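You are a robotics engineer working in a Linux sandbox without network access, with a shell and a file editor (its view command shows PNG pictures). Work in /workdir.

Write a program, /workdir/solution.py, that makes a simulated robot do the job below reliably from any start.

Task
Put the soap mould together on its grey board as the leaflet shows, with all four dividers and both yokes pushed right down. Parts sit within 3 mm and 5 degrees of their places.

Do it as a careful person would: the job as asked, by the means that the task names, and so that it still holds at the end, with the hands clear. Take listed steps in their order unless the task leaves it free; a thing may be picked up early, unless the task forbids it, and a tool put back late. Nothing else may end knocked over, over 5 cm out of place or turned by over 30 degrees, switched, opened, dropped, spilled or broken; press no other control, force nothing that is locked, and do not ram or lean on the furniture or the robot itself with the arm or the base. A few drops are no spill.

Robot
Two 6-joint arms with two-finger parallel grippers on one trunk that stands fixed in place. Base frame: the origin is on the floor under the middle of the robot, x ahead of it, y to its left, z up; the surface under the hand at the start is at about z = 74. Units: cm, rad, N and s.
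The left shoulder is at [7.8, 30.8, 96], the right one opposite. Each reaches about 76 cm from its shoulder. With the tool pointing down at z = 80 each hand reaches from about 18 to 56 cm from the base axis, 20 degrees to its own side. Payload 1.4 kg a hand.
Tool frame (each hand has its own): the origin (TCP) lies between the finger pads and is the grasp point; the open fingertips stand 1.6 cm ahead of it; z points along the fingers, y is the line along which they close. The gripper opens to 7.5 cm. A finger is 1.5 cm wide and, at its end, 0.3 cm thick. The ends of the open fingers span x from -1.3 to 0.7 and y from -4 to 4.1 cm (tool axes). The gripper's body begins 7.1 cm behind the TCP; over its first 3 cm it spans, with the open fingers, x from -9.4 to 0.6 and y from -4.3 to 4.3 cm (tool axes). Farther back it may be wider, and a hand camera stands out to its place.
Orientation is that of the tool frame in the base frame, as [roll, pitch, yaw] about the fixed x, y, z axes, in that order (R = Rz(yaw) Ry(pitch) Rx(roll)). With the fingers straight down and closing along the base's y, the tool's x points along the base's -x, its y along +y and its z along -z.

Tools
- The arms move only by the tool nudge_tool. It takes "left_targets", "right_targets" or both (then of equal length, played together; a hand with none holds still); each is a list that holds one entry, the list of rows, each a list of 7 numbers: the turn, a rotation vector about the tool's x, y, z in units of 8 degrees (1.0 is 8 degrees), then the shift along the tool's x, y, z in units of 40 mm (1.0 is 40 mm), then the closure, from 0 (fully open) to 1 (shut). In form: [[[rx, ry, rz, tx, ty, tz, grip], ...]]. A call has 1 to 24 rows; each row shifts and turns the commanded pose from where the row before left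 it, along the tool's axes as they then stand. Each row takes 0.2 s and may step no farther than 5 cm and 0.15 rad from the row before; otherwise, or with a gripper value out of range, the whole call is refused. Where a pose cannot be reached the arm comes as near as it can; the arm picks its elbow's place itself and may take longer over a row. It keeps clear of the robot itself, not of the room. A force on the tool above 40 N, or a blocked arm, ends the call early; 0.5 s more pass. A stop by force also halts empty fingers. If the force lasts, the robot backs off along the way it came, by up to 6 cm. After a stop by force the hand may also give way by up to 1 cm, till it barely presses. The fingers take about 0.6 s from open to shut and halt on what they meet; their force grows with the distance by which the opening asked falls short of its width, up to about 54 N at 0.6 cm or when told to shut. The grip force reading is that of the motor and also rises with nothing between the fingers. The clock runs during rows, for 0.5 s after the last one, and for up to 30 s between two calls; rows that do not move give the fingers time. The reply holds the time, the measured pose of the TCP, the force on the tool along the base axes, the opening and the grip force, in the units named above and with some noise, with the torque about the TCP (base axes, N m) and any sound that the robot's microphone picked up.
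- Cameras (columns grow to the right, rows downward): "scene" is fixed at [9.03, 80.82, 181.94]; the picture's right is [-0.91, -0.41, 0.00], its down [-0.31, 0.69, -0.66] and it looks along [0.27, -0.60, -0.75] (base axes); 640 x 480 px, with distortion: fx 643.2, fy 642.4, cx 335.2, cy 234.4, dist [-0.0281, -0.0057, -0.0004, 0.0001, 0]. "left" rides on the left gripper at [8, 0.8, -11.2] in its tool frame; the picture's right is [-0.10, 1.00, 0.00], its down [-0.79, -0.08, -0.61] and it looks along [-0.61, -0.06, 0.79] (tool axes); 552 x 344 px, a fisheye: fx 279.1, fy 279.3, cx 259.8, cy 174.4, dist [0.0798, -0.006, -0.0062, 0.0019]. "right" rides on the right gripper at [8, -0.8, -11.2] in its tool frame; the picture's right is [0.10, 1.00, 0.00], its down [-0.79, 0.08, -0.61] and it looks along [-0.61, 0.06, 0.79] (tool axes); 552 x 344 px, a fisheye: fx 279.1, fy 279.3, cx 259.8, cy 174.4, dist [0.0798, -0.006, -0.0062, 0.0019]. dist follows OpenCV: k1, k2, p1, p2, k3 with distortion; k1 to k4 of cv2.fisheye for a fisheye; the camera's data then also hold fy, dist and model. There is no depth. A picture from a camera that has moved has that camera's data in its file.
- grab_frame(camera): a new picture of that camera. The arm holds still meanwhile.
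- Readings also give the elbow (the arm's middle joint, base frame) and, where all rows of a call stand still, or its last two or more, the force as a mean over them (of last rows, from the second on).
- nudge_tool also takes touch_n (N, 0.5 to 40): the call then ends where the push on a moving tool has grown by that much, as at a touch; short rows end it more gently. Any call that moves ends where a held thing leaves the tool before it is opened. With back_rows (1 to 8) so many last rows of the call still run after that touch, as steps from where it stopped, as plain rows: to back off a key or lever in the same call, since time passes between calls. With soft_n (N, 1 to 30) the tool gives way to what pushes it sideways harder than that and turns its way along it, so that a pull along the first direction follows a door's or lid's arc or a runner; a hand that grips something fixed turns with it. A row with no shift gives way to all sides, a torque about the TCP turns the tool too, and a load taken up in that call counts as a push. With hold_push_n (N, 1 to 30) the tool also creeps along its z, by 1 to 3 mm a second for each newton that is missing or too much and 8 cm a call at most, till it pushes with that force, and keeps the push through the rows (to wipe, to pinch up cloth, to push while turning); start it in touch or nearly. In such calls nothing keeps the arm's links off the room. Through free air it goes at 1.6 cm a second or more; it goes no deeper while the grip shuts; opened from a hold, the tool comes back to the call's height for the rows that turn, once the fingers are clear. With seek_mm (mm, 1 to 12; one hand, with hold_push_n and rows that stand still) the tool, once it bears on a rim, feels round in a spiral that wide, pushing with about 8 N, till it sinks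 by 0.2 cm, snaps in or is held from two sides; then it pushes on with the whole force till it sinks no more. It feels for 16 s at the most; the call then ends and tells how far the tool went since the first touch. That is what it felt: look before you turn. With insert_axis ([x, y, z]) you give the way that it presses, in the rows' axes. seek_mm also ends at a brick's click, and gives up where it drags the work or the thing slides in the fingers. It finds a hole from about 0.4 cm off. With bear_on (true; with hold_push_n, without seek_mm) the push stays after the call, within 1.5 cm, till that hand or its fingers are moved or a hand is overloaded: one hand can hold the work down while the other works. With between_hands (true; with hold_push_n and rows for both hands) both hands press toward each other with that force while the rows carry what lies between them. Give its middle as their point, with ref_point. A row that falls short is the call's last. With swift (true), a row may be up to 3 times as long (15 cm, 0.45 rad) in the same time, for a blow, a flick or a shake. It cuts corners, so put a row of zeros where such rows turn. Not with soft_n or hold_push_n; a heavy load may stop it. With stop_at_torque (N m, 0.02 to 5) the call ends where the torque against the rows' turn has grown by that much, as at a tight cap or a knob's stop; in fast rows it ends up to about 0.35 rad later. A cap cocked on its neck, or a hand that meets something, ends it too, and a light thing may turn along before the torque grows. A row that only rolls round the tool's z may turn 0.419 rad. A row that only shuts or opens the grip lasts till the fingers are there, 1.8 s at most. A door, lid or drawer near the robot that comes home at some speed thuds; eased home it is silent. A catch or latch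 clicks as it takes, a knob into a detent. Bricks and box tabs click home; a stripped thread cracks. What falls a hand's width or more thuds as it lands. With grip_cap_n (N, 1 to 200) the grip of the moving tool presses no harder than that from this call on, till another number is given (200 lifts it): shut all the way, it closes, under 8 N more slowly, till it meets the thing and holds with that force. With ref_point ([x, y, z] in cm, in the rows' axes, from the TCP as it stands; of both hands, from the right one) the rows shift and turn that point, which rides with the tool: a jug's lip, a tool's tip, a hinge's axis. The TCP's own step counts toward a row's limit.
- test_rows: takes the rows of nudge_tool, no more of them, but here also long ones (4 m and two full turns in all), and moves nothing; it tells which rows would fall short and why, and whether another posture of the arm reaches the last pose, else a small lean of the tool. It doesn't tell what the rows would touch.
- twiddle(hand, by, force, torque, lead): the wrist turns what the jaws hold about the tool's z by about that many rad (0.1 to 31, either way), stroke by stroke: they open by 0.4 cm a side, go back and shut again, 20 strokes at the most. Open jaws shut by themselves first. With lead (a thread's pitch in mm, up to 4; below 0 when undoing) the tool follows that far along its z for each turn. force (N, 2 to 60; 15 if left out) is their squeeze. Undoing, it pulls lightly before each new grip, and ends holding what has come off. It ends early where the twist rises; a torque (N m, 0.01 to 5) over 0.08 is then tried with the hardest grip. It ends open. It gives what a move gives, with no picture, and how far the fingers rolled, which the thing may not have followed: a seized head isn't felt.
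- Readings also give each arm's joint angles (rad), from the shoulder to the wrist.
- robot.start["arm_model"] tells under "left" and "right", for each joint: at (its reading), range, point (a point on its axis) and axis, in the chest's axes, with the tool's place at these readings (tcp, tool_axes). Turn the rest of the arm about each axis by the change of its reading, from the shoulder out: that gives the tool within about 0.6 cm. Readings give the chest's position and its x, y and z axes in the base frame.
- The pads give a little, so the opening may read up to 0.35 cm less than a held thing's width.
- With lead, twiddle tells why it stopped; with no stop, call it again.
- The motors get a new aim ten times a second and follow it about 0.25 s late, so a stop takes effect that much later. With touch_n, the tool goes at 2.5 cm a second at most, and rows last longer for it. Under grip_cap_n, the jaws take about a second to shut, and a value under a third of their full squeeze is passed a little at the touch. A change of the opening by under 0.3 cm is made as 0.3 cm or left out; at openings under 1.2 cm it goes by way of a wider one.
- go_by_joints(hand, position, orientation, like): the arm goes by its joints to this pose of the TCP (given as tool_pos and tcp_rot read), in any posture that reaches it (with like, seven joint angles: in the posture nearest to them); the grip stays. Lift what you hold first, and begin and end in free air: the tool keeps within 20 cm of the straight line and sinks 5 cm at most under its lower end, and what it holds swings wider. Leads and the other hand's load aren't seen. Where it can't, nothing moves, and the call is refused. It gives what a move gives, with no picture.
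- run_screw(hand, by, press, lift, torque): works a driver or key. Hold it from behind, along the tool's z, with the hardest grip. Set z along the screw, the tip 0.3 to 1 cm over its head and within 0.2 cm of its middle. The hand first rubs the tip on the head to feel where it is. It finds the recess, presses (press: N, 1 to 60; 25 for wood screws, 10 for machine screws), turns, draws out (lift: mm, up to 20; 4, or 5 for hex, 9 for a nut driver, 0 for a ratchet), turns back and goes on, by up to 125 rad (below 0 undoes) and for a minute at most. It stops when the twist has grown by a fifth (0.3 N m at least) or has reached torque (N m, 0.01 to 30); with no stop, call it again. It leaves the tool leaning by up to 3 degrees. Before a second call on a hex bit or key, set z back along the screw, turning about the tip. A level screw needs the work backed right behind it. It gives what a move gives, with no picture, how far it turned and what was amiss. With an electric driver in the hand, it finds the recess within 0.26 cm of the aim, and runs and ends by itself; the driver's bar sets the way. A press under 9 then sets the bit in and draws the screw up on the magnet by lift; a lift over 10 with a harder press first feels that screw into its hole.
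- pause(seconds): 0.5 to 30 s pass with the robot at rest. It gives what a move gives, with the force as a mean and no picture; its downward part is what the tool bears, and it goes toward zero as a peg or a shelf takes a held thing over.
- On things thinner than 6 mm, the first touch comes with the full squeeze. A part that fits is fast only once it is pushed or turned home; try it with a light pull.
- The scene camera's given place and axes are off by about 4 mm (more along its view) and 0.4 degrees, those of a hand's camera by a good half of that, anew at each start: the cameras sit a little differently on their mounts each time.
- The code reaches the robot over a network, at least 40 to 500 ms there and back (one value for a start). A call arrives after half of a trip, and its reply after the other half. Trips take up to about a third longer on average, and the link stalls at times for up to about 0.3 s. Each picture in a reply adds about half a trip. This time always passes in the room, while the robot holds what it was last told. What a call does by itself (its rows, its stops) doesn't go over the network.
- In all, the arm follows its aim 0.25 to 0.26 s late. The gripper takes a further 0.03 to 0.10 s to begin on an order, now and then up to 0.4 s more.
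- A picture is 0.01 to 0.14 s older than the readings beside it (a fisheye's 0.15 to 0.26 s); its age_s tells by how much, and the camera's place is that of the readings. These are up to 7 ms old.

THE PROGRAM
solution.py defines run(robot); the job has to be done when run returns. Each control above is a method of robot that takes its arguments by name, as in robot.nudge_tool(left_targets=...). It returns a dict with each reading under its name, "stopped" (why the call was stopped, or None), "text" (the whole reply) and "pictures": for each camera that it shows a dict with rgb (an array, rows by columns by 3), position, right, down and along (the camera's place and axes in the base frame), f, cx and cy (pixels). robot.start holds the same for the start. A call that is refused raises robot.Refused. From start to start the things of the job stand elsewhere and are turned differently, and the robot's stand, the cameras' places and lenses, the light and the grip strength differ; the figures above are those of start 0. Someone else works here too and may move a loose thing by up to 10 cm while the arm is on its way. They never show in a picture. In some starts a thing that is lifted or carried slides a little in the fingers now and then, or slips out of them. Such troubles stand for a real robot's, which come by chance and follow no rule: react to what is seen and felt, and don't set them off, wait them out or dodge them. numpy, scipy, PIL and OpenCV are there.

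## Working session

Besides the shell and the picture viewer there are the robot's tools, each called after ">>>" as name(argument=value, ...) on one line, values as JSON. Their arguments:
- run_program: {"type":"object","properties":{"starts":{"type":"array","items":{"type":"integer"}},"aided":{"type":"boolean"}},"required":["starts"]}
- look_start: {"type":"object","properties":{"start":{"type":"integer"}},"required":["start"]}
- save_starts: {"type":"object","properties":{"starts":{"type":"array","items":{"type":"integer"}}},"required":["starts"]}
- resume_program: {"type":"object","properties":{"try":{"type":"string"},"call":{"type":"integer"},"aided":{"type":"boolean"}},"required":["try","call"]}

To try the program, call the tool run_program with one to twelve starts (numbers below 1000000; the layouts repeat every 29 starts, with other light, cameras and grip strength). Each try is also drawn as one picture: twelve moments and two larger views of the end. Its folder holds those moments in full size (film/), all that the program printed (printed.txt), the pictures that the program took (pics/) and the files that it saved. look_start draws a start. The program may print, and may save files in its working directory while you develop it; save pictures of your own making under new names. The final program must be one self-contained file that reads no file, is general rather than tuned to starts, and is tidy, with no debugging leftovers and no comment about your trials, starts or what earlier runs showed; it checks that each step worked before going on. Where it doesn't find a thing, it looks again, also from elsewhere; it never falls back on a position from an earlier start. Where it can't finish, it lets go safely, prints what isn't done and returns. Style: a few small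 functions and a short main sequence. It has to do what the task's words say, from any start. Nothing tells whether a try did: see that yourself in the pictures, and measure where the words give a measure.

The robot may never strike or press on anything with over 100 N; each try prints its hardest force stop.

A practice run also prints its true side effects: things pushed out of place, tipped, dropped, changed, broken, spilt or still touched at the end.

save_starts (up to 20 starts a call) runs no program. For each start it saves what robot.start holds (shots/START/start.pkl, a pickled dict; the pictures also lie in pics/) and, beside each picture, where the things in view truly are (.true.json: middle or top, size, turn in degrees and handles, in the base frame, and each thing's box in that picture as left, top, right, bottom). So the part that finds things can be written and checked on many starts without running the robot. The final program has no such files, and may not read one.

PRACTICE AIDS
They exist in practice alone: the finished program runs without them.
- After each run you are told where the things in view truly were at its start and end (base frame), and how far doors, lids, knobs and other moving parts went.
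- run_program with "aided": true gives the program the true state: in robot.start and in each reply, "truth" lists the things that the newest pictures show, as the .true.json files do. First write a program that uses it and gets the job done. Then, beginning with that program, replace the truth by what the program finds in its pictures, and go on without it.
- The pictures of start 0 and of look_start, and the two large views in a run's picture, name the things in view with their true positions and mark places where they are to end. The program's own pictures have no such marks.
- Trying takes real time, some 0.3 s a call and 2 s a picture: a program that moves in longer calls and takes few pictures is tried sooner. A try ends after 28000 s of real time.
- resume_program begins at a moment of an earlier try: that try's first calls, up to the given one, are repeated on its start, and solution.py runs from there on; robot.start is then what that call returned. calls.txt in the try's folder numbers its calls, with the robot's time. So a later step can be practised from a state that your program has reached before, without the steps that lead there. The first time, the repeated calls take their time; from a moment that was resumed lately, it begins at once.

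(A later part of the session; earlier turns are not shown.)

```bash
cd /workdir; cat m/k_insert.py m/l_main.py
```

```text
# ---------------------------------------------------------------- putting in

SEATED = spread((.06, .06, .03), (.8, .2, .3))
LET_GO = spread((.1, .1, .25), (2, 1, .7))
INSPECTION = [(0, -3, 0), (5, 0, 40), (-5, 0, -40)]
SEARCH = [(0, 0), (0, 0), (0, 0), (0, .05), (0, -.05), (.08, 0), (-.08, 0), (0, .1), (0, -.1), (0, 0), (.17, 0), (-.17, 0)]


def feet(shape, pose):
    """Both ends of a part's lower edge."""
    return put(pose, np.outer((-1, 1), (shape.half_length, 0, 0)))


def level(pose):
    return flat(*pose[:2, 3], heading(pose), pose[Z, 3])


def misfit(part, goal):
    """How far each end of the part's lower edge is from the goal: along, across and up."""
    return ((feet(part.shape, part.pose()) - feet(part.shape, goal)) @ level(goal)[:3, :3]).T


def place_of(world, move):
    """The move's goal, shifted and turned as the parts that take this one really sit."""
    shape = move.part.shape
    takers = [p for p in world.parts if p.shape is RECEIVERS[shape] and p.seat is not None]
    if move.seat is None or not takers:
        return move.goal
    ends = []
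    for end in feet(shape, shift(0, 0, LEDGES[shape][0]) @ move.goal):
        taker = min(takers, key=lambda p: length(p.seat[:3, 3] - end))
        ends.append(put(taker.pose() @ inv(taker.seat), end[None])[0])
    (x, y, _), (dx, dy, _) = np.mean(ends, 0), ends[1] - ends[0]
    return flat(x, y, np.arctan2(dy, dx), move.goal[Z, 3])


def carry(arm, goals, heights, free=True):
    """Takes the load to these heights over these goals, one after the other."""
    arm.glide(*shift(0, 0, np.array(heights)) @ goals @ inv(arm.load.own_pose()), pace=.3, free=free)


def lined_up(part, goal, height):
    along, across, up = misfit(part, goal)
    leeway = 2 if part.shape is SIDE else 1
    return abs(along.mean()) < .08 * leeway and abs(across).max() < .05 and abs(up - height).max() < .25 * leeway


def line_up(world, move, offset, height):
    """Brings the load over its place. Friction lets the joints land a little differently each time, so it comes
    down anew till the readings, and then a picture, show it in line."""
    for _ in range(3):
        goal = place_of(world, move) @ offset
        for _ in range(4):
            carry(move.arm, goal, [height + .5, height])
            note('    miss', misfit(move.part, goal).ravel()[1:] * 10)  # dev
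            if lined_up(move.part, goal, height):
                break
        watch_load(world, move.arm)
        goal = place_of(world, move) @ offset
        note('    SEEN', misfit(move.part, goal).ravel()[1:] * 10)  # dev
        if lined_up(move.part, goal, height):
            break
    return goal


def sink(arm, goal, heights, give):
    """Lowers the load step by step, till something holds it up by more than this."""
    for height in heights:
        carry(arm, goal, [height], free=False)
        note('  sink', round(height, 2), misfit(arm.load, goal).ravel()[1:] * 10)  # dev
        if misfit(arm.load, goal)[Z].mean() > height + give:
            break


def dip(world, move, offset, ledge):
    goal = line_up(world, move, offset, ledge + .35 + .02 * move.part.shape.half_length)
    sink(move.arm, goal, (ledge - .65, ledge - 1.3), .45)


def hook_in(world, move, offset, ledge):
    """Lowers a side with its near end first and leans that end on its stop and its rail, so that the rest is in line."""
    near = np.sign(move.grasp[X, 3])
    corner = shift(near * SIDE.half_length, 0, 0)
    slant = shift(-.5 * near, .1, 0) @ corner @ about(Y, near * SLANT) @ inv(corner)
    start = line_up(world, move, offset @ slant, ledge + .6)
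    goal = start @ inv(slant) @ shift(.45 * near, -.15, 0)
    carry(move.arm, np.array([start, start @ shift(.9 * near, -.25, 0), goal, goal]), [.15, .15, .3, -.7], free=False)
    note('  hook', misfit(move.part, place_of(world, move)).ravel()[1:] * 10)  # dev


def is_past(move, ledge):
    up = misfit(move.part, move.goal)[Z]
    return up.min() < ledge - .68 and up.max() < ledge - (.35 if move.part.shape is SIDE else .68)


def pass_ledge(world, move, ledge):
    """Dips the load past a ledge; where it catches, lifts it and tries again, later a little aside."""
    part, arm = move.part, move.arm
    for along, across in SEARCH:
        (hook_in if part.shape is SIDE else dip)(world, move, shift(along, across, 0), ledge)
        watch_load(world, arm, touching=True)
        note('  DIP', ledge, misfit(part, place_of(world, move)).ravel()[1:] * 10, along, across)  # dev
        if is_past(move, ledge):
            return
        arm.rise(max(.3, ledge + .5 + .02 * part.shape.half_length - misfit(part, move.goal)[Z].min()))
    raise Trouble(f'the {part.shape.name} does not go in')


def let_go(world, arm, play, pose, seat=None):
    part, arm.load = arm.load, None
    part.reset(pose, LET_GO)
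    part.seat = seat
    arm.set_gap(2 * part.shape.half_width + play)
    arm.rise(HOVER)
    check_view(world, arm, part)
    for p in world.parts:  # dev
        if p.seat is not None: note('  LEFT', p.shape.name, p.shown, round(p.match, 2), untwist(inv(p.seat) @ p.pose()) / spread(.1, 1))  # dev


def at_home(part):
    return abs(misfit(part, part.seat)).max() < .3


def confirm(world, parts):
    """Looks at these parts from several sides. One that is not right down in its seat counts as loose again."""
    pictures, unseen = look_round(world, INSPECTION), parts
    for reach, caught in (3, 0), (12, 0), (12, 1):
        if unseen:
            for part in unseen:
                part.reset(shift(0, 0, caught * LEDGES[part.shape][-1]) @ part.seat, LET_GO)
            examine(world, pictures, unseen, reach, .03)
            shares = examine(world, pictures, unseen, 3, 1)
            for p, share in zip(unseen, shares): note('  CONFIRM', p.shape.name, round(share, 2), misfit(p, p.seat).ravel()[1:] * 10)  # dev
            unseen = [part for part, share in zip(unseen, shares) if share < .5]
    for part in reversed(parts):
        if part in unseen:
            world.forget(part)
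            raise Trouble(f'the {part.shape.name} is not seen in its place')
        if not at_home(part):
            part.seat = None
            raise Trouble(f'the {part.shape.name} is not right down in its place')


def insert(world, move):
    part, arm, ledges = move.part, move.arm, LEDGES[move.part.shape]
    travel(world, arm, arm.joints(shift(0, 0, ledges[0] + 1.7) @ move.goal @ inv(part.own_pose())))
    watch_load(world, arm)
    for ledge in ledges:
        if not is_past(move, ledge):
            pass_ledge(world, move, ledge)
    sink(arm, place_of(world, move), np.arange(-.7, ledges[-1] - 1.3, 1.3)[::-1], 1.2)
    note('  DOWN', misfit(part, move.goal).ravel()[1:] * 10)  # dev
    let_go(world, arm, HOLDS[part.shape][2], move.seat, move.seat)
    if part.match < .4 or not at_home(part):
        confirm(world, [part])


def set_down(world, arm, goal):
    travel(world, arm, arm.joints(shift(0, 0, 3) @ goal @ inv(arm.load.own_pose())))
    watch_load(world, arm)
    sink(arm, goal, (1, .3, -.3), .45)
    let_go(world, arm, 2, level(arm.load.pose()))


# ---------------------------------------------------------------- the job

def resting_place(world, arm, origin):
    """Where the load came from, or a little aside if the hand needs more room to stand it upright."""
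    part = arm.load
    poses = origin @ shift(0, np.array([0] if part.shape in DIVIDERS else [0, 3, -3, 6, -6]), 0)
    balls = np.vstack([hand_balls(2 * part.shape.half_width + 2, .75), load_balls(part.shape, part.origin)])
    room = clearance(world, arm, arm.joints(shift(0, 0, 1.5) @ poses @ inv(part.origin)), balls)
    return poses[np.minimum(room, .3).argmax()]


def free_hand(world, move, origin):
    """After trouble, puts a part that is still held back where it came from, or else down where it is."""
    part, arm = move.part, move.arm
    arm.read(arm.robot.pause(seconds=.7))
    note('DROPPED' if arm.opening < .15 else 'BACK', part.pose()[:3, 3], arm.opening)  # dev
    if arm.opening > .15:
        with suppress(Trouble):
            arm.rise(max(0, 8 - feet(part.shape, part.pose())[:, Z].min()))
            travel(world, arm, arm.joints(shift(0, 0, LIFT) @ resting_place(world, arm, origin) @ inv(part.origin)))
            if part.shape in DIVIDERS:
                pass_ledge(world, move._replace(goal=origin, seat=None), RACK_DEPTH)
        with suppress(Trouble):
            sink(arm, part.pose(), -np.arange(.6, 30, .6), .45)
    with suppress(Trouble):
        let_go(world, arm, 2, flat(*part.pose()[:2, 3], heading(part.pose()), RACK_FLOOR * (part.shape in DIVIDERS)))


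def advance(world):
    """Does the next step of the job. Tells whether the mould is complete."""
    if missing(world):
        search(world)
    shapes = [shape for shape in SEATS if free_seats(world, shape)]
    if not shapes:
        confirm(world, [p for shape in SEATS for p in world.parts if p.shape is shape])
        return True
    move = next_move(world, shapes[0])
    note(describe(move))  # dev
    origin = move.part.pose()
    try:
        pick(world, move)
        if move.seat is None:
            set_down(world, move.arm, move.goal)
        else:
            insert(world, move)
    except Trouble:
        move.part.failures.append(move)
        if move.arm.load:
            free_hand(world, move, origin)
        raise
    return False


def assemble(world):
    troubles = []
    for _ in range(40):
        try:
            if advance(world):
                return
        except Trouble as trouble:
            note('TROUBLE', trouble)  # dev
            print(f'Trying again: {trouble}.')
            troubles.append(str(trouble))
            if troubles[-3:] == 3 * troubles[-1:] and 'search' in troubles[-1] or len(troubles) > 11:
                break
    raise Trouble('still to be put in: ' + ', '.join(shape.name for shape in SEATS for _ in free_seats(world, shape)))


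def run(robot):
    world = World(robot)
    try:
        take_stock(world)
        assemble(world)
        print('The mould is together.')
    except Trouble as trouble:
        print(f'Not done: {trouble}.')
    with suppress(Trouble):
        park(world, *world.arms)
```

```bash
cd /workdir; cat m/e_search.py m/f_world.py
```

```text
# ---------------------------------------------------------------- finding things

CELL = .25
TALLEST = 18.5  # of what stands on the table, the leaflet aside
CORNER = np.array([-66, -40])
GRID = np.stack(np.meshgrid(np.arange(-66, 66.1, CELL), np.arange(-40, 40.1, CELL), [0]), -1)[:, :, 0]


def rectangle(half_length, half_width, columns, rows):
    return np.array(list(product(np.linspace(-half_length, half_length, columns),
                                 np.linspace(-half_width, half_width, rows), [0])))


def mean_at(layer, cells, yaw, points):
    """The mean of a top-view layer over a pattern of points, turned by yaw and set on each of these cells."""
    return sample(layer, cells[:, None] + put(about(Z, yaw), points)[:, :2] / CELL).mean(1)


def best_poses(likely, rate, step, count):
    """The best-rated flat poses on the likely cells of the grid, a few cm apart."""
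    cells, yaws, found = np.argwhere(likely)[:30000, ::-1], np.arange(0, 180, step) * DEG, []
    scores = np.array([rate(cells, yaw) for yaw in yaws]) if len(cells) else np.zeros((0, 0))
    spots = cells * CELL + CORNER
    while scores.size and len(found) < count and scores.max() > 0:
        i, j = np.unravel_index(scores.argmax(), scores.shape)
        found.append(flat(*spots[j], yaws[i]))
        along, across = abs(put(inv(found[-1]), np.c_[spots, 0 * spots[:, 0]])[:, :2].T)
        scores[:, (along < 7) & (across < 1.5)] = 0
    return found


def spot_board(picture):
    """Where this picture, from its present pose, puts the board: a white plate in a grey frame. None if nowhere."""
    ahead = flat(*picture.pose[:2, 3], np.arctan2(*picture.pose[1::-1, Z]) - 90 * DEG, 2) @ shift(0, 25, 0)
    white, grey, green = [picture.at(picture.colours[c], put(ahead, GRID)) for c in (WHITE, GREY, TABLE)]
    plate, rim = rectangle(8.5, 5.5, 9, 7), rectangle(14, 8, 15, 9)
    rim = rim[(abs(rim[:, X]) > 9.5) | (abs(rim[:, Y]) > 6.5)]

    def rate(cells, yaw):
        return mean_at(white - grey - green, cells, yaw, plate) + mean_at(grey - white - green, cells, yaw, rim) - .6

    found = best_poses((cv2.blur(white, (25, 25)) > .3) & (GRID[..., :2] % 1 == 0).all(-1), rate, 4, 1)
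    return ahead @ found[0] @ shift(0, 0, -2) if found else None


def top_view(pictures, z, layer):
    """The mean of a layer over the pictures that show each grid point at this height."""
    total, count = 0, .3
    for picture in pictures:
        spots = put(inv(picture.pose), GRID[::4, ::4] + (0, 0, z))
        coarse = np.dstack([picture.pixels(spots), np.clip(3 - length(spots) / 20, 0, 1)]).astype(np.float32)
        fine = sample(coarse, GRID[..., :2] - CORNER)
        uv, weight = fine[..., :2], cv2.erode(sample(picture.clear, fine[..., :2]), None)[..., None] * fine[..., 2:]
        total, count = total + weight * np.atleast_3d(layer(picture, uv)), count + weight
    return total / count


def edge_tensor(image):
    gx, gy = cv2.Scharr(image, -1, 1, 0) / 16, cv2.Scharr(image, -1, 0, 1) / 16
    return np.stack([(gx * gx).sum(-1), (gy * gy).sum(-1), (gx * gy).sum(-1)], -1)


def edge_layer(picture, uv):
    tensor = edge_tensor(sample(picture.rgb, uv))
    return tensor / (tensor[..., :1] + tensor[..., 1:2] + 40**2)


def spot_parts(pictures, shape, floor, taken):
    """Rated poses at which the pictures agree on an upright part's colour and on the edges of its top."""
    def colour(picture, uv):
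        return sample(picture.colours[shape.colour] - picture.colours[TABLE], uv)

    top = floor + shape.height
    body = sum(top_view(pictures, top - down, colour) for down in (.2, .4 * shape.height))[..., 0] / 2
    edges = top_view(pictures, top, edge_layer)
    half, width = shape.half_length, shape.half_width
    patterns = rectangle(half - .3, width / 2, 15, 2), rectangle(half, width + 1.2, 9, 2), rectangle(half + 1, .1, 2, 2)

    def rate(cells, yaw):
        c, s = np.cos(yaw), np.sin(yaw)
        rims = mean_at(edges, cells, yaw, rectangle(half - .5, width, 15, 2)) @ (s * s, c * c, -2 * s * c)
        ends = mean_at(edges, cells, yaw, rectangle(half, width / 2, 2, 2)) @ (c * c, s * s, 2 * s * c)
        inside, flanks, tips = [mean_at(body, cells, yaw, points) for points in patterns]
        return inside - .3 * flanks - .15 * tips + rims + .4 * ends - .85

    likely = (body > .1) & (body > cv2.blur(body, (33, 33)) + .1) & ~taken
    return [shift(0, 0, floor) @ pose for pose in best_poses(likely, rate, 2, 3)]


def groove_side(pictures, part):
    """Above zero if the pictures show the part's grooves on its +y face, below zero if on the other."""
    shape, evidence = part.shape, 0
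    middle, step, depth = (9.78, 1.15, .6) if shape is SIDE else (0, .8, .4)
    for picture, x, side in product(pictures, {middle, -middle}, (1, -1)):
        eye = (inv(part.pose()) @ picture.pose)[:3, 3]
        spots = [(shape.half_width - depth / 2, 0)] + [(shape.half_width, z) for z in (.7, 1.5) if side * eye[Y] > 5]
        points = put(part.pose(), np.array([[(x + k * step, side * y, shape.height - z) for k in (-1, 0, 1)]
                                            for y, z in spots]))
        shade = np.log(picture.at(picture.rgb, points) + 5)
        contrast = np.minimum(length(shade[:, 1] - shade[:, 0]), length(shade[:, 1] - shade[:, 2]))
        weight = picture.at(picture.clear, points).min(1) * (20 / length(eye - (x, 0, shape.height)))**2
        evidence += side * np.minimum(contrast, .5) @ weight
    return evidence


def spot_leaflet(pictures):
    """The pose of the leaflet's foot, a long edge with table before it (-y) and paper behind; None if not seen."""
    paper = top_view(pictures, 0, lambda p, uv: sample(p.colours[WHITE] - p.colours[TABLE], uv))[..., 0]
    line = rectangle(20, 0, 21, 1)

    def rate(cells, yaw):
        yaw -= np.pi * (yaw > np.pi / 2)
        return mean_at(paper, cells, yaw, line + (0, .6, 0)) - mean_at(paper, cells, yaw, line - (0, .6, 0)) - .7

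    found = best_poses((abs(GRID[..., X]) < 15) & (abs(GRID[..., Y] - 17) < 7) & (GRID[..., X] % 1 == 0), rate, 1, 1)
    return found[0] @ about(Z, np.pi * (found[0][X, X] < 0)) if found else None


def footprints(scene, margin, cells):
    covered = np.zeros(cells.shape[:2], bool)
    for shape, pose in scene:
        covered |= (abs(put(inv(pose), cells)[..., :2]) < shape.bounds[:2, 1] + margin).all(-1)
    return covered


def carve(pictures, scene):
    """For each square cm, how high something other than this scene may stand there."""
    cells = GRID[::4, ::4]
    heights = np.full(cells.shape[:2], TALLEST)
    for picture in pictures:
        table = cv2.erode(picture.colours[TABLE], None)
        for z in 14, 11, 8, 5, 2.5, 0:
            heights[(picture.at(table, cells + (0, 0, z)) > .7) & (heights > z)] = z
    bare = ndimage.binary_opening(heights == 0, np.ones((3, 3)))
    rows, columns = np.nonzero(bare)
    heights[np.cumsum(bare, 0) == 0] = 0
    heights[footprints(scene, 2.5, cells)] = 0
    heights = ndimage.grey_opening(heights, 2)
    heights[footprints([(s, pose) for s, pose in scene if s in DIVIDERS], (-2.5, 2.5), cells)] = 2
    leaflet = spot_leaflet(pictures)
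    if leaflet is not None:
        along, behind = np.moveaxis(put(inv(leaflet), cells)[..., :2], -1, 0)
        heights = np.where((abs(along) < 22) & (behind > -.5), np.minimum(3.5 * behind + 1, 30), heights)
    heights[rows.max() + 2:] = heights[:, columns.max() + 2:] = heights[:, :columns.min()] = 99
    return heights


# ---------------------------------------------------------------- the table as the robot knows it

TABLE_HEIGHT = 74
BODY = np.array([[(-15, 14.5), (-42, 42), (80, 85)], [(-15, 12), (-37, -23), (80, 100)], [(-15, 12), (23, 37), (80, 100)]])
GUARDED = np.array([(-15, 16.8), (-43.8, 43.8), (78, 85.5)])  # the robot keeps its hands out of this box
PARKED_HAND = np.array([(-10, 10), (-6, 6), (-30, 2)])
FIELD_X, FIELD_Y, FIELD_Z = np.arange(-66, 67), np.arange(-40, 41), np.arange(46)


def box_distance(points, box):
    outside = abs(points - box.mean(1)) - (box[:, 1] - box[:, 0]) / 2
    return length(np.maximum(outside, 0)) + np.minimum(outside.max(-1), 0)


class World:
    def __init__(self, robot):
        self.belief = Belief()
        self.stand = Thing(self.belief, None, shift(0, 0, -TABLE_HEIGHT), spread((3, 3, .3), (.01, .01, 5)))
        self.arms = [Arm(robot, name, self.stand) for name in SHOULDERS]
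        self.board = [Thing(self.belief, shape, np.eye(4), FIXED) for shape in (BOARD, PLATE)]
        self.parts, self.last_seen = [], []
        self.set_heights(np.full((len(FIELD_Y), len(FIELD_X)), TALLEST))

    def set_heights(self, heights):
        """Takes the heights of all that isn't part of the job, and keeps the distance to it."""
        solid = FIELD_Z < heights.T[..., None]
        self.heights = heights
        self.field = ndimage.distance_transform_edt(~solid) - ndimage.distance_transform_edt(solid) - .5

    def forget(self, part):
        self.last_seen.append(part.pose()[:3, 3])
        self.parts.remove(part)

    def distance(self, points, arm, ignore=()):
        """From each point to the nearest thing other than this arm and its load."""
        corner = FIELD_X[0], FIELD_Y[0], 0
        room = ndimage.map_coordinates(self.field, (points - corner).T, order=1, mode='nearest')
        boxes = [(self.stand.pose(), box) for box in BODY]
        boxes += [(a.tool(a.rest), PARKED_HAND) for a in self.arms if a is not arm]
        for pose, box in boxes:
            room = np.minimum(room, box_distance(put(inv(pose), points), box))
        low = points[:, Z] < 12
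        boxes = [(np.eye(4), box) for thing in self.board for box in thing.shape.boxes]
        boxes += [(p.pose(), p.shape.bounds) for p in self.parts if not p.holder and p not in ignore]
        near = [box_distance(put(inv(pose), points[low]), box) for pose, box in boxes]
        room[low] = np.min(near + [room[low], points[low, Z]], 0)
        return room

    def learn(self, picture, reach=12, trust=1., start=None):
        """Corrects the arm's model and the poses of all things in view. Tells whether the picture fitted."""
        things, belief, arm = self.board + self.parts, self.belief, picture.arm

        def poses_for(x):
            eye = inv(arm.camera(picture.q, x))
            return np.array([eye @ t.pose(x) for t in things])

        arm.relax(picture.q)
        known = inv(belief.P)
        x, H, due, match = fit(picture, [t.shape for t in things], poses_for, belief.x if start is None else start,
                               (belief.x, known), range(len(things)), reach)
        for thing, count, share in zip(things, due, match):
            thing.shown, thing.match = count, share
        fitted = due @ match > max(40, .35 * due.sum())
        if fitted:
            belief.x, belief.P = x, inv(known + trust * (H - known))
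        picture.pose = arm.camera(picture.q, belief.x)
        return fitted

    def find_board(self, picture, first):
        """Ties an arm to the board by a picture that shows it. The first one sets the world's axes."""
        arm, start, origin = picture.arm, self.belief.x.copy(), self.stand.origin
        picture.pose = arm.camera(picture.q, start)
        board = spot_board(picture)
        if board is None:
            return False
        away = board[:3, 3] - self.stand.pose()[:3, 3] if first else np.eye(3)[Y]
        board = board @ about(Z, np.pi * (board[:2, Y] @ away[:2] < 0))
        if first:
            self.stand.origin = inv(board) @ origin
        else:
            root = arm.root(start)
            start[arm.footing] = untwist(twist(start[arm.footing]) @ inv(root) @ inv(board) @ root)
        arm.tied = self.learn(picture, 30, .003, start)
        if not arm.tied:
            self.stand.origin = origin
        return arm.tied
```

```bash
cd /workdir; cat m/g_plan.py m/h_survey.py; cat tmp/devlog.py
```

```text
# ---------------------------------------------------------------- planning motions

def hand_balls(gap, step):
    """The hand as balls (x, y, z, radius) in the tool's axes, with their safety margins."""
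    balls = []
    for z in np.arange(1.6, -6, -2 * step):
        x0, thick = [np.interp(-z, -FINGER[:, 0], FINGER[:, i]) for i in (1, 2)]
        balls += [(x, side * (gap / 2 + thick), z, .1) for side in (-1, 1)
                  for x in np.linspace(x0, .6, 2 + int((.6 - x0) / step / (1 if z > -2 else 2)))]
    balls += [(x, y, -8, 1.8) for x in (-8.5, -4.4, -.3) for y in (-3.5, 0, 3.5)]
    balls += [(8.3, 0, -11.6, 2.5), (4, 0, -12, 1.5), (-4.4, 0, -12, 4), (-4.4, 0, -16.6, 3.8)]
    return np.array(balls)


WRIST_BALLS = np.array([(3.5, 0, 0, 3.8), (6.5, 0, 0, 3.8), (0, 0, WRIST, 4.5)])


def load_balls(shape, pose):
    xs = np.linspace(-1, 1, int(shape.half_length) + 2) * shape.half_length
    corners = np.array(list(product(xs, [0], (.6, shape.height - .6))))
    return np.c_[put(pose, corners), np.full(len(corners), .8)]


def clearance(world, arm, q, balls, ignore=()):
    """The room that the hand has at each of these joint readings; -9 where it cannot be there."""
    room, fine = np.full(q.shape[:-1], -9.), slack(q) > -.02
    if fine.any():
        q, x = q[fine], world.belief.x
        wrist = arm.root(x) @ wrist_pose(q + arm.errors(q, x))
        centres = np.hstack([put(arm.tool(q), balls[:, :3]), put(wrist, WRIST_BALLS[:, :3])])
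        distance = world.distance(centres.reshape(-1, 3), arm, ignore).reshape(len(q), -1)
        guard = box_distance(put(arm.shoulder @ forward(q), balls[:, :3]), GUARDED) - balls[:, 3]
        room[fine] = np.c_[distance - np.r_[balls[:, 3], WRIST_BALLS[:, 3]], 2 * guard].min(1)
    return room


def route(world, arm, start, goal, balls):
    """Joint readings that lead from start to goal through two turning points, with as much room as can be found."""
    ends, random = np.array([start, goal]), np.random.default_rng(0)
    tools, outward = forward(ends), np.c_[np.cos(ends[:, 0]), np.sin(ends[:, 0])]
    fractions = np.linspace(0, 1, 9)[1:, None, None, None]

    def rate(choices):
        """A choice moves each end inward and upward, and some way toward the other end."""
        inward, up, toward = np.moveaxis(choices, -1, 0)
        vias = backward(shift(-inward * outward[:, 0], -inward * outward[:, 1], up) @ tools)
        vias += toward[..., None] * np.array([vias[:, 1], vias[:, 0]]).swapaxes(0, 1) - toward[..., None] * vias
        points = np.concatenate([np.tile(start, (len(vias), 1, 1)), vias, np.tile(goal, (len(vias), 1, 1))], 1)
        legs = np.diff(points, axis=1)
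        middle = points[:, 1] + np.linspace(0, 1, 17)[:, None, None] * legs[:, 1]
        samples = np.vstack([(points[:, :3:2] + fractions * legs[:, ::2]).swapaxes(1, 2).reshape(16, -1, 6), middle])
        room = clearance(world, arm, samples, balls)
        cost = np.exp(-room / .7).sum(0) + .3 * np.nansum(length(legs), 1) + .05 * up.sum(1)
        return cost, room.min(0), points[:, 1:]

    best = np.array([(0, 0, .3)] * 2)
    cost, room, path = [v[0] for v in rate(best[None])]
    for scale in (1, .6, .35) if room < 2.5 else ():
        choices = best + scale * random.normal((2, 3, -.1), (5, 4, .15), (40, 2, 3))
        choices[..., 2] = np.clip(choices[..., 2], 0, .5)
        costs, rooms, paths = rate(choices)
        if costs.min() < cost:
            cost, room, path, best = [v[costs.argmin()] for v in (costs, rooms, paths, choices)]
    return path, room


def travel(world, arm, goal):
    if slack(goal) < -.03:
        raise Trouble(f'the {arm.name} arm does not reach')
    balls = hand_balls(arm.gap, 1.5)
    if arm.load:
        balls = np.vstack([balls, load_balls(arm.load.shape, arm.load.own_pose())])
    path, room = route(world, arm, arm.q, goal, balls)
    if room < min(0, clearance(world, arm, np.array([arm.q, goal]), balls).min()) - .3:
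        raise Trouble(f'no free way for the {arm.name} arm')
    arm.follow(path, 2.5 if arm.load else 4)


def viewpoint(world, arm, target, distance, turn=0.):
    """Joint readings from which the camera sees the target beyond the fingers, or None."""
    farther, lean, aside = np.array(list(product((1, 1.15, 1.3, 1.5), range(-20, 51, 5), range(-60, 61, 20)))).T
    way = target - arm.root(world.belief.x)[:3, 3]
    sight = about(Y, -20 * DEG)
    tools = (shift(*target) @ about(Z, np.arctan2(way[Y], way[X]) + turn + aside * DEG) @ about(Y, -lean * DEG) @ sight
             @ shift(0, 0, distance * farther) @ inv(sight) @ DOWN @ shift(*-arm.mount[:3, 3]))
    q = arm.joints(tools)
    cost = abs(lean) / 20 + 4 * farther + abs(aside) / 40
    cost[(slack(q) < .05) | (clearance(world, arm, q, hand_balls(WIDE, 1.5)) < .7)] = np.inf
    return q[cost.argmin()] if np.isfinite(cost.min()) else None


def park(world, *arms):
    for arm in arms:
        if length(arm.q - arm.rest) > .2:
            travel(world, arm, arm.rest)


def call_up(world, arm, goal):
    """Takes the other arm out of the way, then sends this one to its goal."""
    park(world, *[other for other in world.arms if other is not arm])
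    travel(world, arm, goal)


# ---------------------------------------------------------------- the survey

SURVEY = [(0, 0, 0), (10, -13, 30), (32, -14, 0), (33, 2, -30), (26, 12, 30), (4, 11, -20),
          (-12, -12, -30), (-32, -13, 0), (-38, 3, 30), (-28, 14, 0), (-18, 4, -40)]


def look(world, arm, target, distance=30, turn=0.):
    """A picture of the target, or None where this arm can't get one."""
    q = viewpoint(world, arm, np.array(target, float), distance, turn)
    if q is not None:
        call_up(world, arm, q)
        return arm.picture()


def find_board(world, arm):
    """Looks from where the hand is, then round the table in front of the robot."""
    if world.find_board(arm.picture(), True):
        return
    for x, y in product((40, 52, 30), (-10, -35, 10)):
        picture = look(world, arm, (x, y, 0), 36)
        if picture and world.find_board(picture, True):
            return
    raise Trouble('the board was not found')


def reach_to(world, arm, spot):
    return length(arm.root(world.belief.x)[:2, 3] - spot[:2])


def look_round(world, spots):
    """Pictures of these spots (x, y, turn of the hand), each by the nearest arm that is tied to the board."""
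    arms, pictures = [arm for arm in world.arms if arm.tied], []
    for arm, spot in product(arms, spots):
        if arm is min(arms, key=lambda other: reach_to(world, other, spot)):
            pictures += sight(world, arm, spot)
    return pictures


def sight(world, arm, spot):
    picture = look(world, arm, (*spot[:2], 2), 30, spot[2] * DEG)
    if picture:
        world.learn(picture, 20, .01)
    return [picture] if picture else []


def survey(world):
    right, left = world.arms
    find_board(world, right)
    nearer_left = [spot for spot in SURVEY if reach_to(world, left, spot) < reach_to(world, right, spot)]
    pictures = look_round(world, [spot for spot in SURVEY if spot not in nearer_left])
    for turn in (0, -40, 40) if nearer_left else ():
        picture = look(world, left, (-3, 0, 0), 32, turn * DEG)
        if picture and world.find_board(picture, False):
            pictures.append(picture)
            break
    return pictures + look_round(world, nearer_left)


def standing(shape):
    return spread((.5, .5, .1), (2, .5, 3)) if shape in DIVIDERS else STANDING


def missing(world):
    return [shape for shape, seats in SEATS.items() for _ in seats[sum(p.shape is shape for p in world.parts):]]


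def free_seats(world, shape):
    return [seat for seat in SEATS[shape] if not any(p.seat is seat for p in world.parts)]


def examine(world, pictures, parts, reach, trust):
    """Learns from these pictures, and gives for each part the share of its edges that they showed."""
    due, found = np.ones(len(parts)), np.zeros(len(parts))
    for picture in pictures:
        world.learn(picture, reach, trust)
        due, found = due + [p.shown for p in parts], found + [p.shown * p.match for p in parts]
    return found / due


def try_parts(world, pictures, guesses):
    """Keeps those of the guessed parts (shape, pose, seat) that the pictures bear out."""
    new = [Thing(world.belief, shape, pose, standing(shape) if seat is None else LET_GO, seat)
           for shape, pose, seat in guesses]
    world.parts += new
    for reach, trust in ((12, .01), (6, .03), (3, 1)) if new else ():
        for part, share in zip(new, examine(world, pictures, new, reach, trust)):
            if part.shape in GROOVED and part.seat is None and groove_side(pictures, part) < 0:
                part.reset(part.pose() @ about(Z, np.pi), STANDING / 2)
            note('  guess', reach, part.shape.name, round(share, 2), part.pose()[:3, 3]) if len(new) < 5 else 0  # dev
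            if share < .4 and reach == 3:
                world.parts.remove(part)


def find_parts(world, pictures):
    """Adds the parts that are still missing, as far as these pictures show them standing loose."""
    guesses, taken = [], [(p.shape, p.pose()) for p in world.parts]
    for shape, count in Counter(missing(world)).items():
        poses = spot_parts(pictures, shape, RACK_FLOOR * (shape in DIVIDERS), footprints(taken, 1, GRID))[:count]
        guesses += [(shape, pose, None) for pose in poses]
        taken += [(shape, pose) for pose in poses if shape in GROOVED]
    try_parts(world, pictures, guesses)


def take_stock(world):
    """Finds the board, the parts and what stands in the way."""
    pictures = survey(world)
    for picture in pictures:
        world.learn(picture, 6, .03)
    find_parts(world, pictures)
    world.set_heights(carve(pictures, [(t.shape, t.pose()) for t in world.board + world.parts]))


def search(world):
    """Looks for missing parts: round where they were last seen, then all over the table."""
    near = [(x + dx, y + dy, turn) for x, y, _ in world.last_seen[-1:]
            for dx, dy, turn in ((0, 0, 0), (8, -4, 40), (-8, 3, -40))]
    pictures, known = [], list(world.parts)
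    for spots in near, SURVEY:
        if missing(world):
            pictures += look_round(world, spots)
            for shape, seat in [(shape, seat) for shape in SEATS for seat in free_seats(world, shape)]:
                if shape in missing(world):
                    try_parts(world, pictures, [(shape, seat, seat)])
            find_parts(world, pictures)
    found = [(p.shape, p.pose()) for p in world.parts if p not in known and p.shape not in DIVIDERS]
    world.set_heights(np.where(footprints(found, 2.5, GRID[::4, ::4]), 0, world.heights))
    if missing(world):
        raise Trouble(f'the search did not find every {missing(world)[0].name}')




_notes = []


def note(*a):
    _notes.append('[%d] ' % len(_log.log) + ' '.join(str(v) for v in a))


def describe(m):
    g=m.grasp; lean=np.arcsin(abs(g[X,Z]))*np.sign(g[X,Z]*-g[X,X])/DEG; sh=m.part.shape
    return 'MOVE %s %s%.1f/%d%s%s%s%s c%.0f%s'%(sh.name,m.arm.name[0].upper(),sh.half_length-abs(g[X,3]),round(lean),' t%d'%round(m.tip/DEG) if m.tip else '',' shallow'*int(abs(sh.height-g[Z,3]-HOLDS[sh][1][0])/.6),' tight'*int(m.gap-2*sh.half_width-abs(m.tip/DEG)/25<1.5),' in%d'%round(-m.goal[Y,Z]/DEG) if m.goal[Y,Z] else '',m.cost,'*' if m.seat is None else '')


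class _Log:
    def __init__(s, robot):
        s.robot, s.start, s.log, s.Refused = robot, robot.start, [], robot.Refused
    def __getattr__(s, name):
        def call(**k):
            r = getattr(s.robot, name)(**k)
            s.log.append((name, k, {a: ({c: {d: e for d, e in p.items() if d != 'rgb'} for c, p in b.items()} if a == 'pictures' else b) for a, b in r.items()}))
            if r.get('stopped') or 'out of reach' in r['text']: note('STOPPED', r.get('stopped'), r['text'][:300].replace('\n', ' '))
            return r
        return call


_run, _learn, _states = run, World.learn, []


def _learn2(w, picture, *a, **k):
    before = w.belief.x.copy()
    r = _learn(w, picture, *a, **k)
    if len(w.parts) and w.heights.min() <= 0:
        _states.append(dict(call=len(_log.log), arm=picture.arm.name, ok=r, x0=before, x=w.belief.x.copy(), sd=np.sqrt(np.diag(w.belief.P)), eye=picture.pose,
                            things=[(t.shape.name, t.pose(), t.shown, t.match, bool(t.holder), t.seat) for t in w.board + w.parts]))
    return r


World.learn = _learn2


def run(robot):
    import pickle, traceback, time
    global _log
    np.set_printoptions(precision=2, suppress=True, linewidth=170)
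    _log = _Log(robot); t = time.process_time()
    try:
        _run(_log)
    except Exception:
        note(traceback.format_exc()); print(traceback.format_exc()[-200:])
    print('calls', len(_log.log), 'pictures', sum(c[0] == 'grab_frame' for c in _log.log), 'cpu', round(time.process_time() - t), 'MB', __import__('resource').getrusage(0).ru_maxrss // 1024)
    pickle.dump((robot.start, _log.log), open('log.pkl', 'wb'))
    pickle.dump(_states, open('states.pkl', 'wb'))
    open('notes.txt', 'w').write('\n'.join(_notes) + '\n')
```

```bash
cd /workdir; cat tmp/lib.py; cat tmp/t44.py; cat tmp/t40.py; ls runs | tail -30
```

```text
import glob,pickle,sys,time,json
for f in sorted(glob.glob('/workdir/m/[a-y]_*.py')): exec(compile(open(f).read(),f,'exec'))
np.set_printoptions(precision=2,suppress=True,linewidth=190)
TRUTH=pickle.load(open('/workdir/tmp/truth.pkl','rb'))
def true_board(s):
    L=[t for t in TRUTH[s%29] if t['name']=='long divider'][0]
    return flat(*L['centre'][:2],L['yaw']*DEG,74)@flat(-6.5,21.4,-90*DEG)
def draw(pic,things,sc=2,poses=None):
    o=cv2.resize(np.clip(255*(pic.rgb[...,::-1]/255.)**.7,0,255).astype(np.uint8),None,fx=sc,fy=sc,interpolation=cv2.INTER_CUBIC)
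    scene=[(t.shape,inv(pic.pose)@t.pose()) for t in things] if poses is None else poses
    e=Edges(pic,scene,range(len(scene))); off,w=e.find(pic,2)
    for u,c,ww,f in zip((e.uv+.5)*sc-.5,e.crisp,w,off): cv2.circle(o,tuple(u.round().astype(int)),0,(0,255,0) if ww>0 and abs(f)<.8 else (0,0,255) if c else (255,0,255),-1)
    return o
def mont(ims,cols,f='/workdir/tmp/a.png'):
    ims=list(ims)
    while len(ims)%cols: ims.append(ims[0]*0)
    cv2.imwrite(f,np.vstack([np.hstack(ims[i:i+cols]) for i in range(0,len(ims),cols)]))
def shots_of(run):
    d=glob.glob(f'/workdir/runs/{run}')[0]; st,L=pickle.load(open(d+'/log.pkl','rb')); fs=[f for f in sorted(glob.glob(d+'/pics/*.png'),key=lambda f:int(f.split('/')[-1].split('_')[0])) if '/000_' not in f]
    out=[]; last=st
    for n,k,r in L:
        if n=='grab_frame':
            f=fs[len(out)]; r['pictures'][k['camera']]['rgb']=cv2.imread(f)[...,::-1].copy(); out.append((k['camera'],last,r,f))
        elif 'right_tool_pos' in r: last=r
    return st,out,L
def replay_survey(run,n=99):
    st,S,L=shots_of(run)
    class R: start=st
    w=World(R); P=[]; seen=set()
    for h,last,r,f in S[:n]:
        a=[a for a in w.arms if a.name==h][0]; a.read(last); p=Picture(r['pictures'][h],a); p.shot=r['pictures'][h]
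        if h not in seen:
            ok=w.find_board(p,not seen); seen.add(h)
        else: ok=w.learn(p,20,.01)
        p.ok=ok; p.stat=[(int(t.shown),round(float(t.match),2)) for t in w.board]; P.append(p)
    return w,P
KIND={'mould side':(SIDE,180),'mould end':(END,90),'yoke':(YOKE,90),'long divider':(LONG,0),'cross divider':(CROSS,90)}
def true_parts(s,truth=None):
    B=inv(true_board(s)); return [(KIND[t['name']][0],B@flat(*t['centre'][:2],(t['yaw']+KIND[t['name']][1])*DEG,t['foot_top_z'][0])) for t in truth or TRUTH[s%29] if t['name'] in KIND]
def reading(st,r,h):
    T=shift(*r[h+'_tool_pos']); T[:3,:3]=Rotation.from_euler('xyz',r[h+'_tcp_rot']).as_matrix()
    return inv(shift(*np.add(SHOULDERS[h],st['chest position'])))@T
def track(run):
    """per call: name, hand, aims (rows), q, reply"""
    st,L=pickle.load(open(glob.glob(f'/workdir/runs/{run}')[0]+'/log.pkl','rb')); A={h:reading(st,st,h) for h in SHOULDERS}; out=[]; last=None
    for i,(n,k,r) in enumerate(L):
        if n=='nudge_tool':
            h=[h for h in SHOULDERS if h+'_targets' in k][0]; aims=[A[h]]
            for row in k[h+'_targets'][0]: aims.append(aims[-1]@twist(np.r_[np.array(row[3:6])*4,np.array(row[:3])*8*DEG]))
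            A[h]=aims[-1]; last=h,backward(np.array(aims))
        elif n=='go_by_joints':
            h=k['hand']; A[h]=reading(st,{h+'_tool_pos':k['position'],h+'_tcp_rot':k['orientation']},h); last=h,backward(np.array([A[h]]*2))
        elif n!='pause' or last is None: continue
        out.append((i+1,n,last[0],last[1],backward(reading(st,r,last[0])),r))
    return out
def jac(q):
    T=forward(q); D=forward(q+1e-6*np.eye(6)); return np.c_[(D[:,:3,3]-T[:3,3])/100,Rotation.from_matrix(D[:,:3,:3]@T[:3,:3].T).as_rotvec()].T/1e-6
SHAPES={s.name:s for s in (BOARD,PLATE,SIDE,END,LONG,CROSS,YOKE)}
def states_of(run):
    """(state, picture) for each learn after the survey"""
    st,S,L=shots_of(run); d=glob.glob(f'/workdir/runs/{run}')[0]
    class R: start=st
    w=World(R); calls=[i+1 for i,c in enumerate(L) if c[0]=='grab_frame']
    for s in pickle.load(open(d+'/states.pkl','rb')):
        if s['call'] not in calls: continue
        h,last,r,f=S[calls.index(s['call'])]; a=[a for a in w.arms if a.name==h][0]; a.read(last)
        def pic(r=r,a=a,h=h,s=s,last=last):
            a.read(last); p=Picture(r['pictures'][h],a); p.pose=s['eye']; return p
        s['truth']=r.get('truth'); s['scene']=[(SHAPES[t[0]],inv(s['eye'])@t[1]) for t in s['things']]
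        yield s,pic
exec(open('/workdir/tmp/lib.py').read())
out=[]
for a in sys.argv[1:]:
    run,c=a.split(':'); c=int(c)
    s,pic=[(s,p) for s,p in states_of(run) if s['call']==c][0]
    print(a,s['ok'],[(t[0][:4],int(t[2]),round(float(t[3]),2)) for t in s['things'] if t[2]>0])
    o=cv2.resize(draw(pic(),None,2,s['scene']),None,fx=.75,fy=.75,interpolation=cv2.INTER_AREA); cv2.putText(o,a,(5,25),0,.8,(255,255,255),2); out.append(o)
mont(out,2)
exec(open('/workdir/tmp/lib.py').read())
import re
run=sys.argv[1]; a,b=map(int,sys.argv[2:4]); s0=int(run.split('start')[1])
st,L=pickle.load(open(f'/workdir/runs/{run}/log.pkl','rb')); B=inv(true_board(s0))
T={i:(aims,q) for i,n,h,aims,q,r in track(run)}
for l in open(f'/workdir/runs/{run}/notes.txt'):
    m=re.match(r'\[(\d+)\] +(\w+) (.*)',l)
    if not m or not a<=int(m[1])<=b or m[2] not in sys.argv[4].split(','): continue
    c=int(m[1]); n,k,r=L[c-1]; x=''
    if n=='grab_frame':
        u=min([u for u in r['truth'] if 'side' in u['name']] or [None],key=lambda u:u and abs(put(B,np.array([u['centre']]))[0][0])+abs(put(B,np.array([u['centre']]))[0][1]-float(sys.argv[5] if len(sys.argv)>5 else 7)))
        if u: x='true %s low %.1f span %.1f'%(put(B,np.array([u['centre']]))[0]-(0,0,4.15),u['foot_top_z'][0]-75.4,np.diff(u['foot_top_z'])[0])
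    elif c in T: x='q %s miss %s'%((T[c][1]/DEG).round(0),(T[c][1]-T[c][0][-1])/DEG)
    print(l.strip()[:75],x)
023_start108
023_start109
023_start110
023_start91
024_start116
024_start117
024_start121
024_start124
024_start126
024_start128
024_start129
024_start132
024_start135
024_start138
024_start141
024_start143
025_start100
025_start101
025_start122
025_start127
025_start132
025_start135
025_start138
025_start89
026_start100
026_start116
026_start126
026_start132
026_start135
026_start138
```

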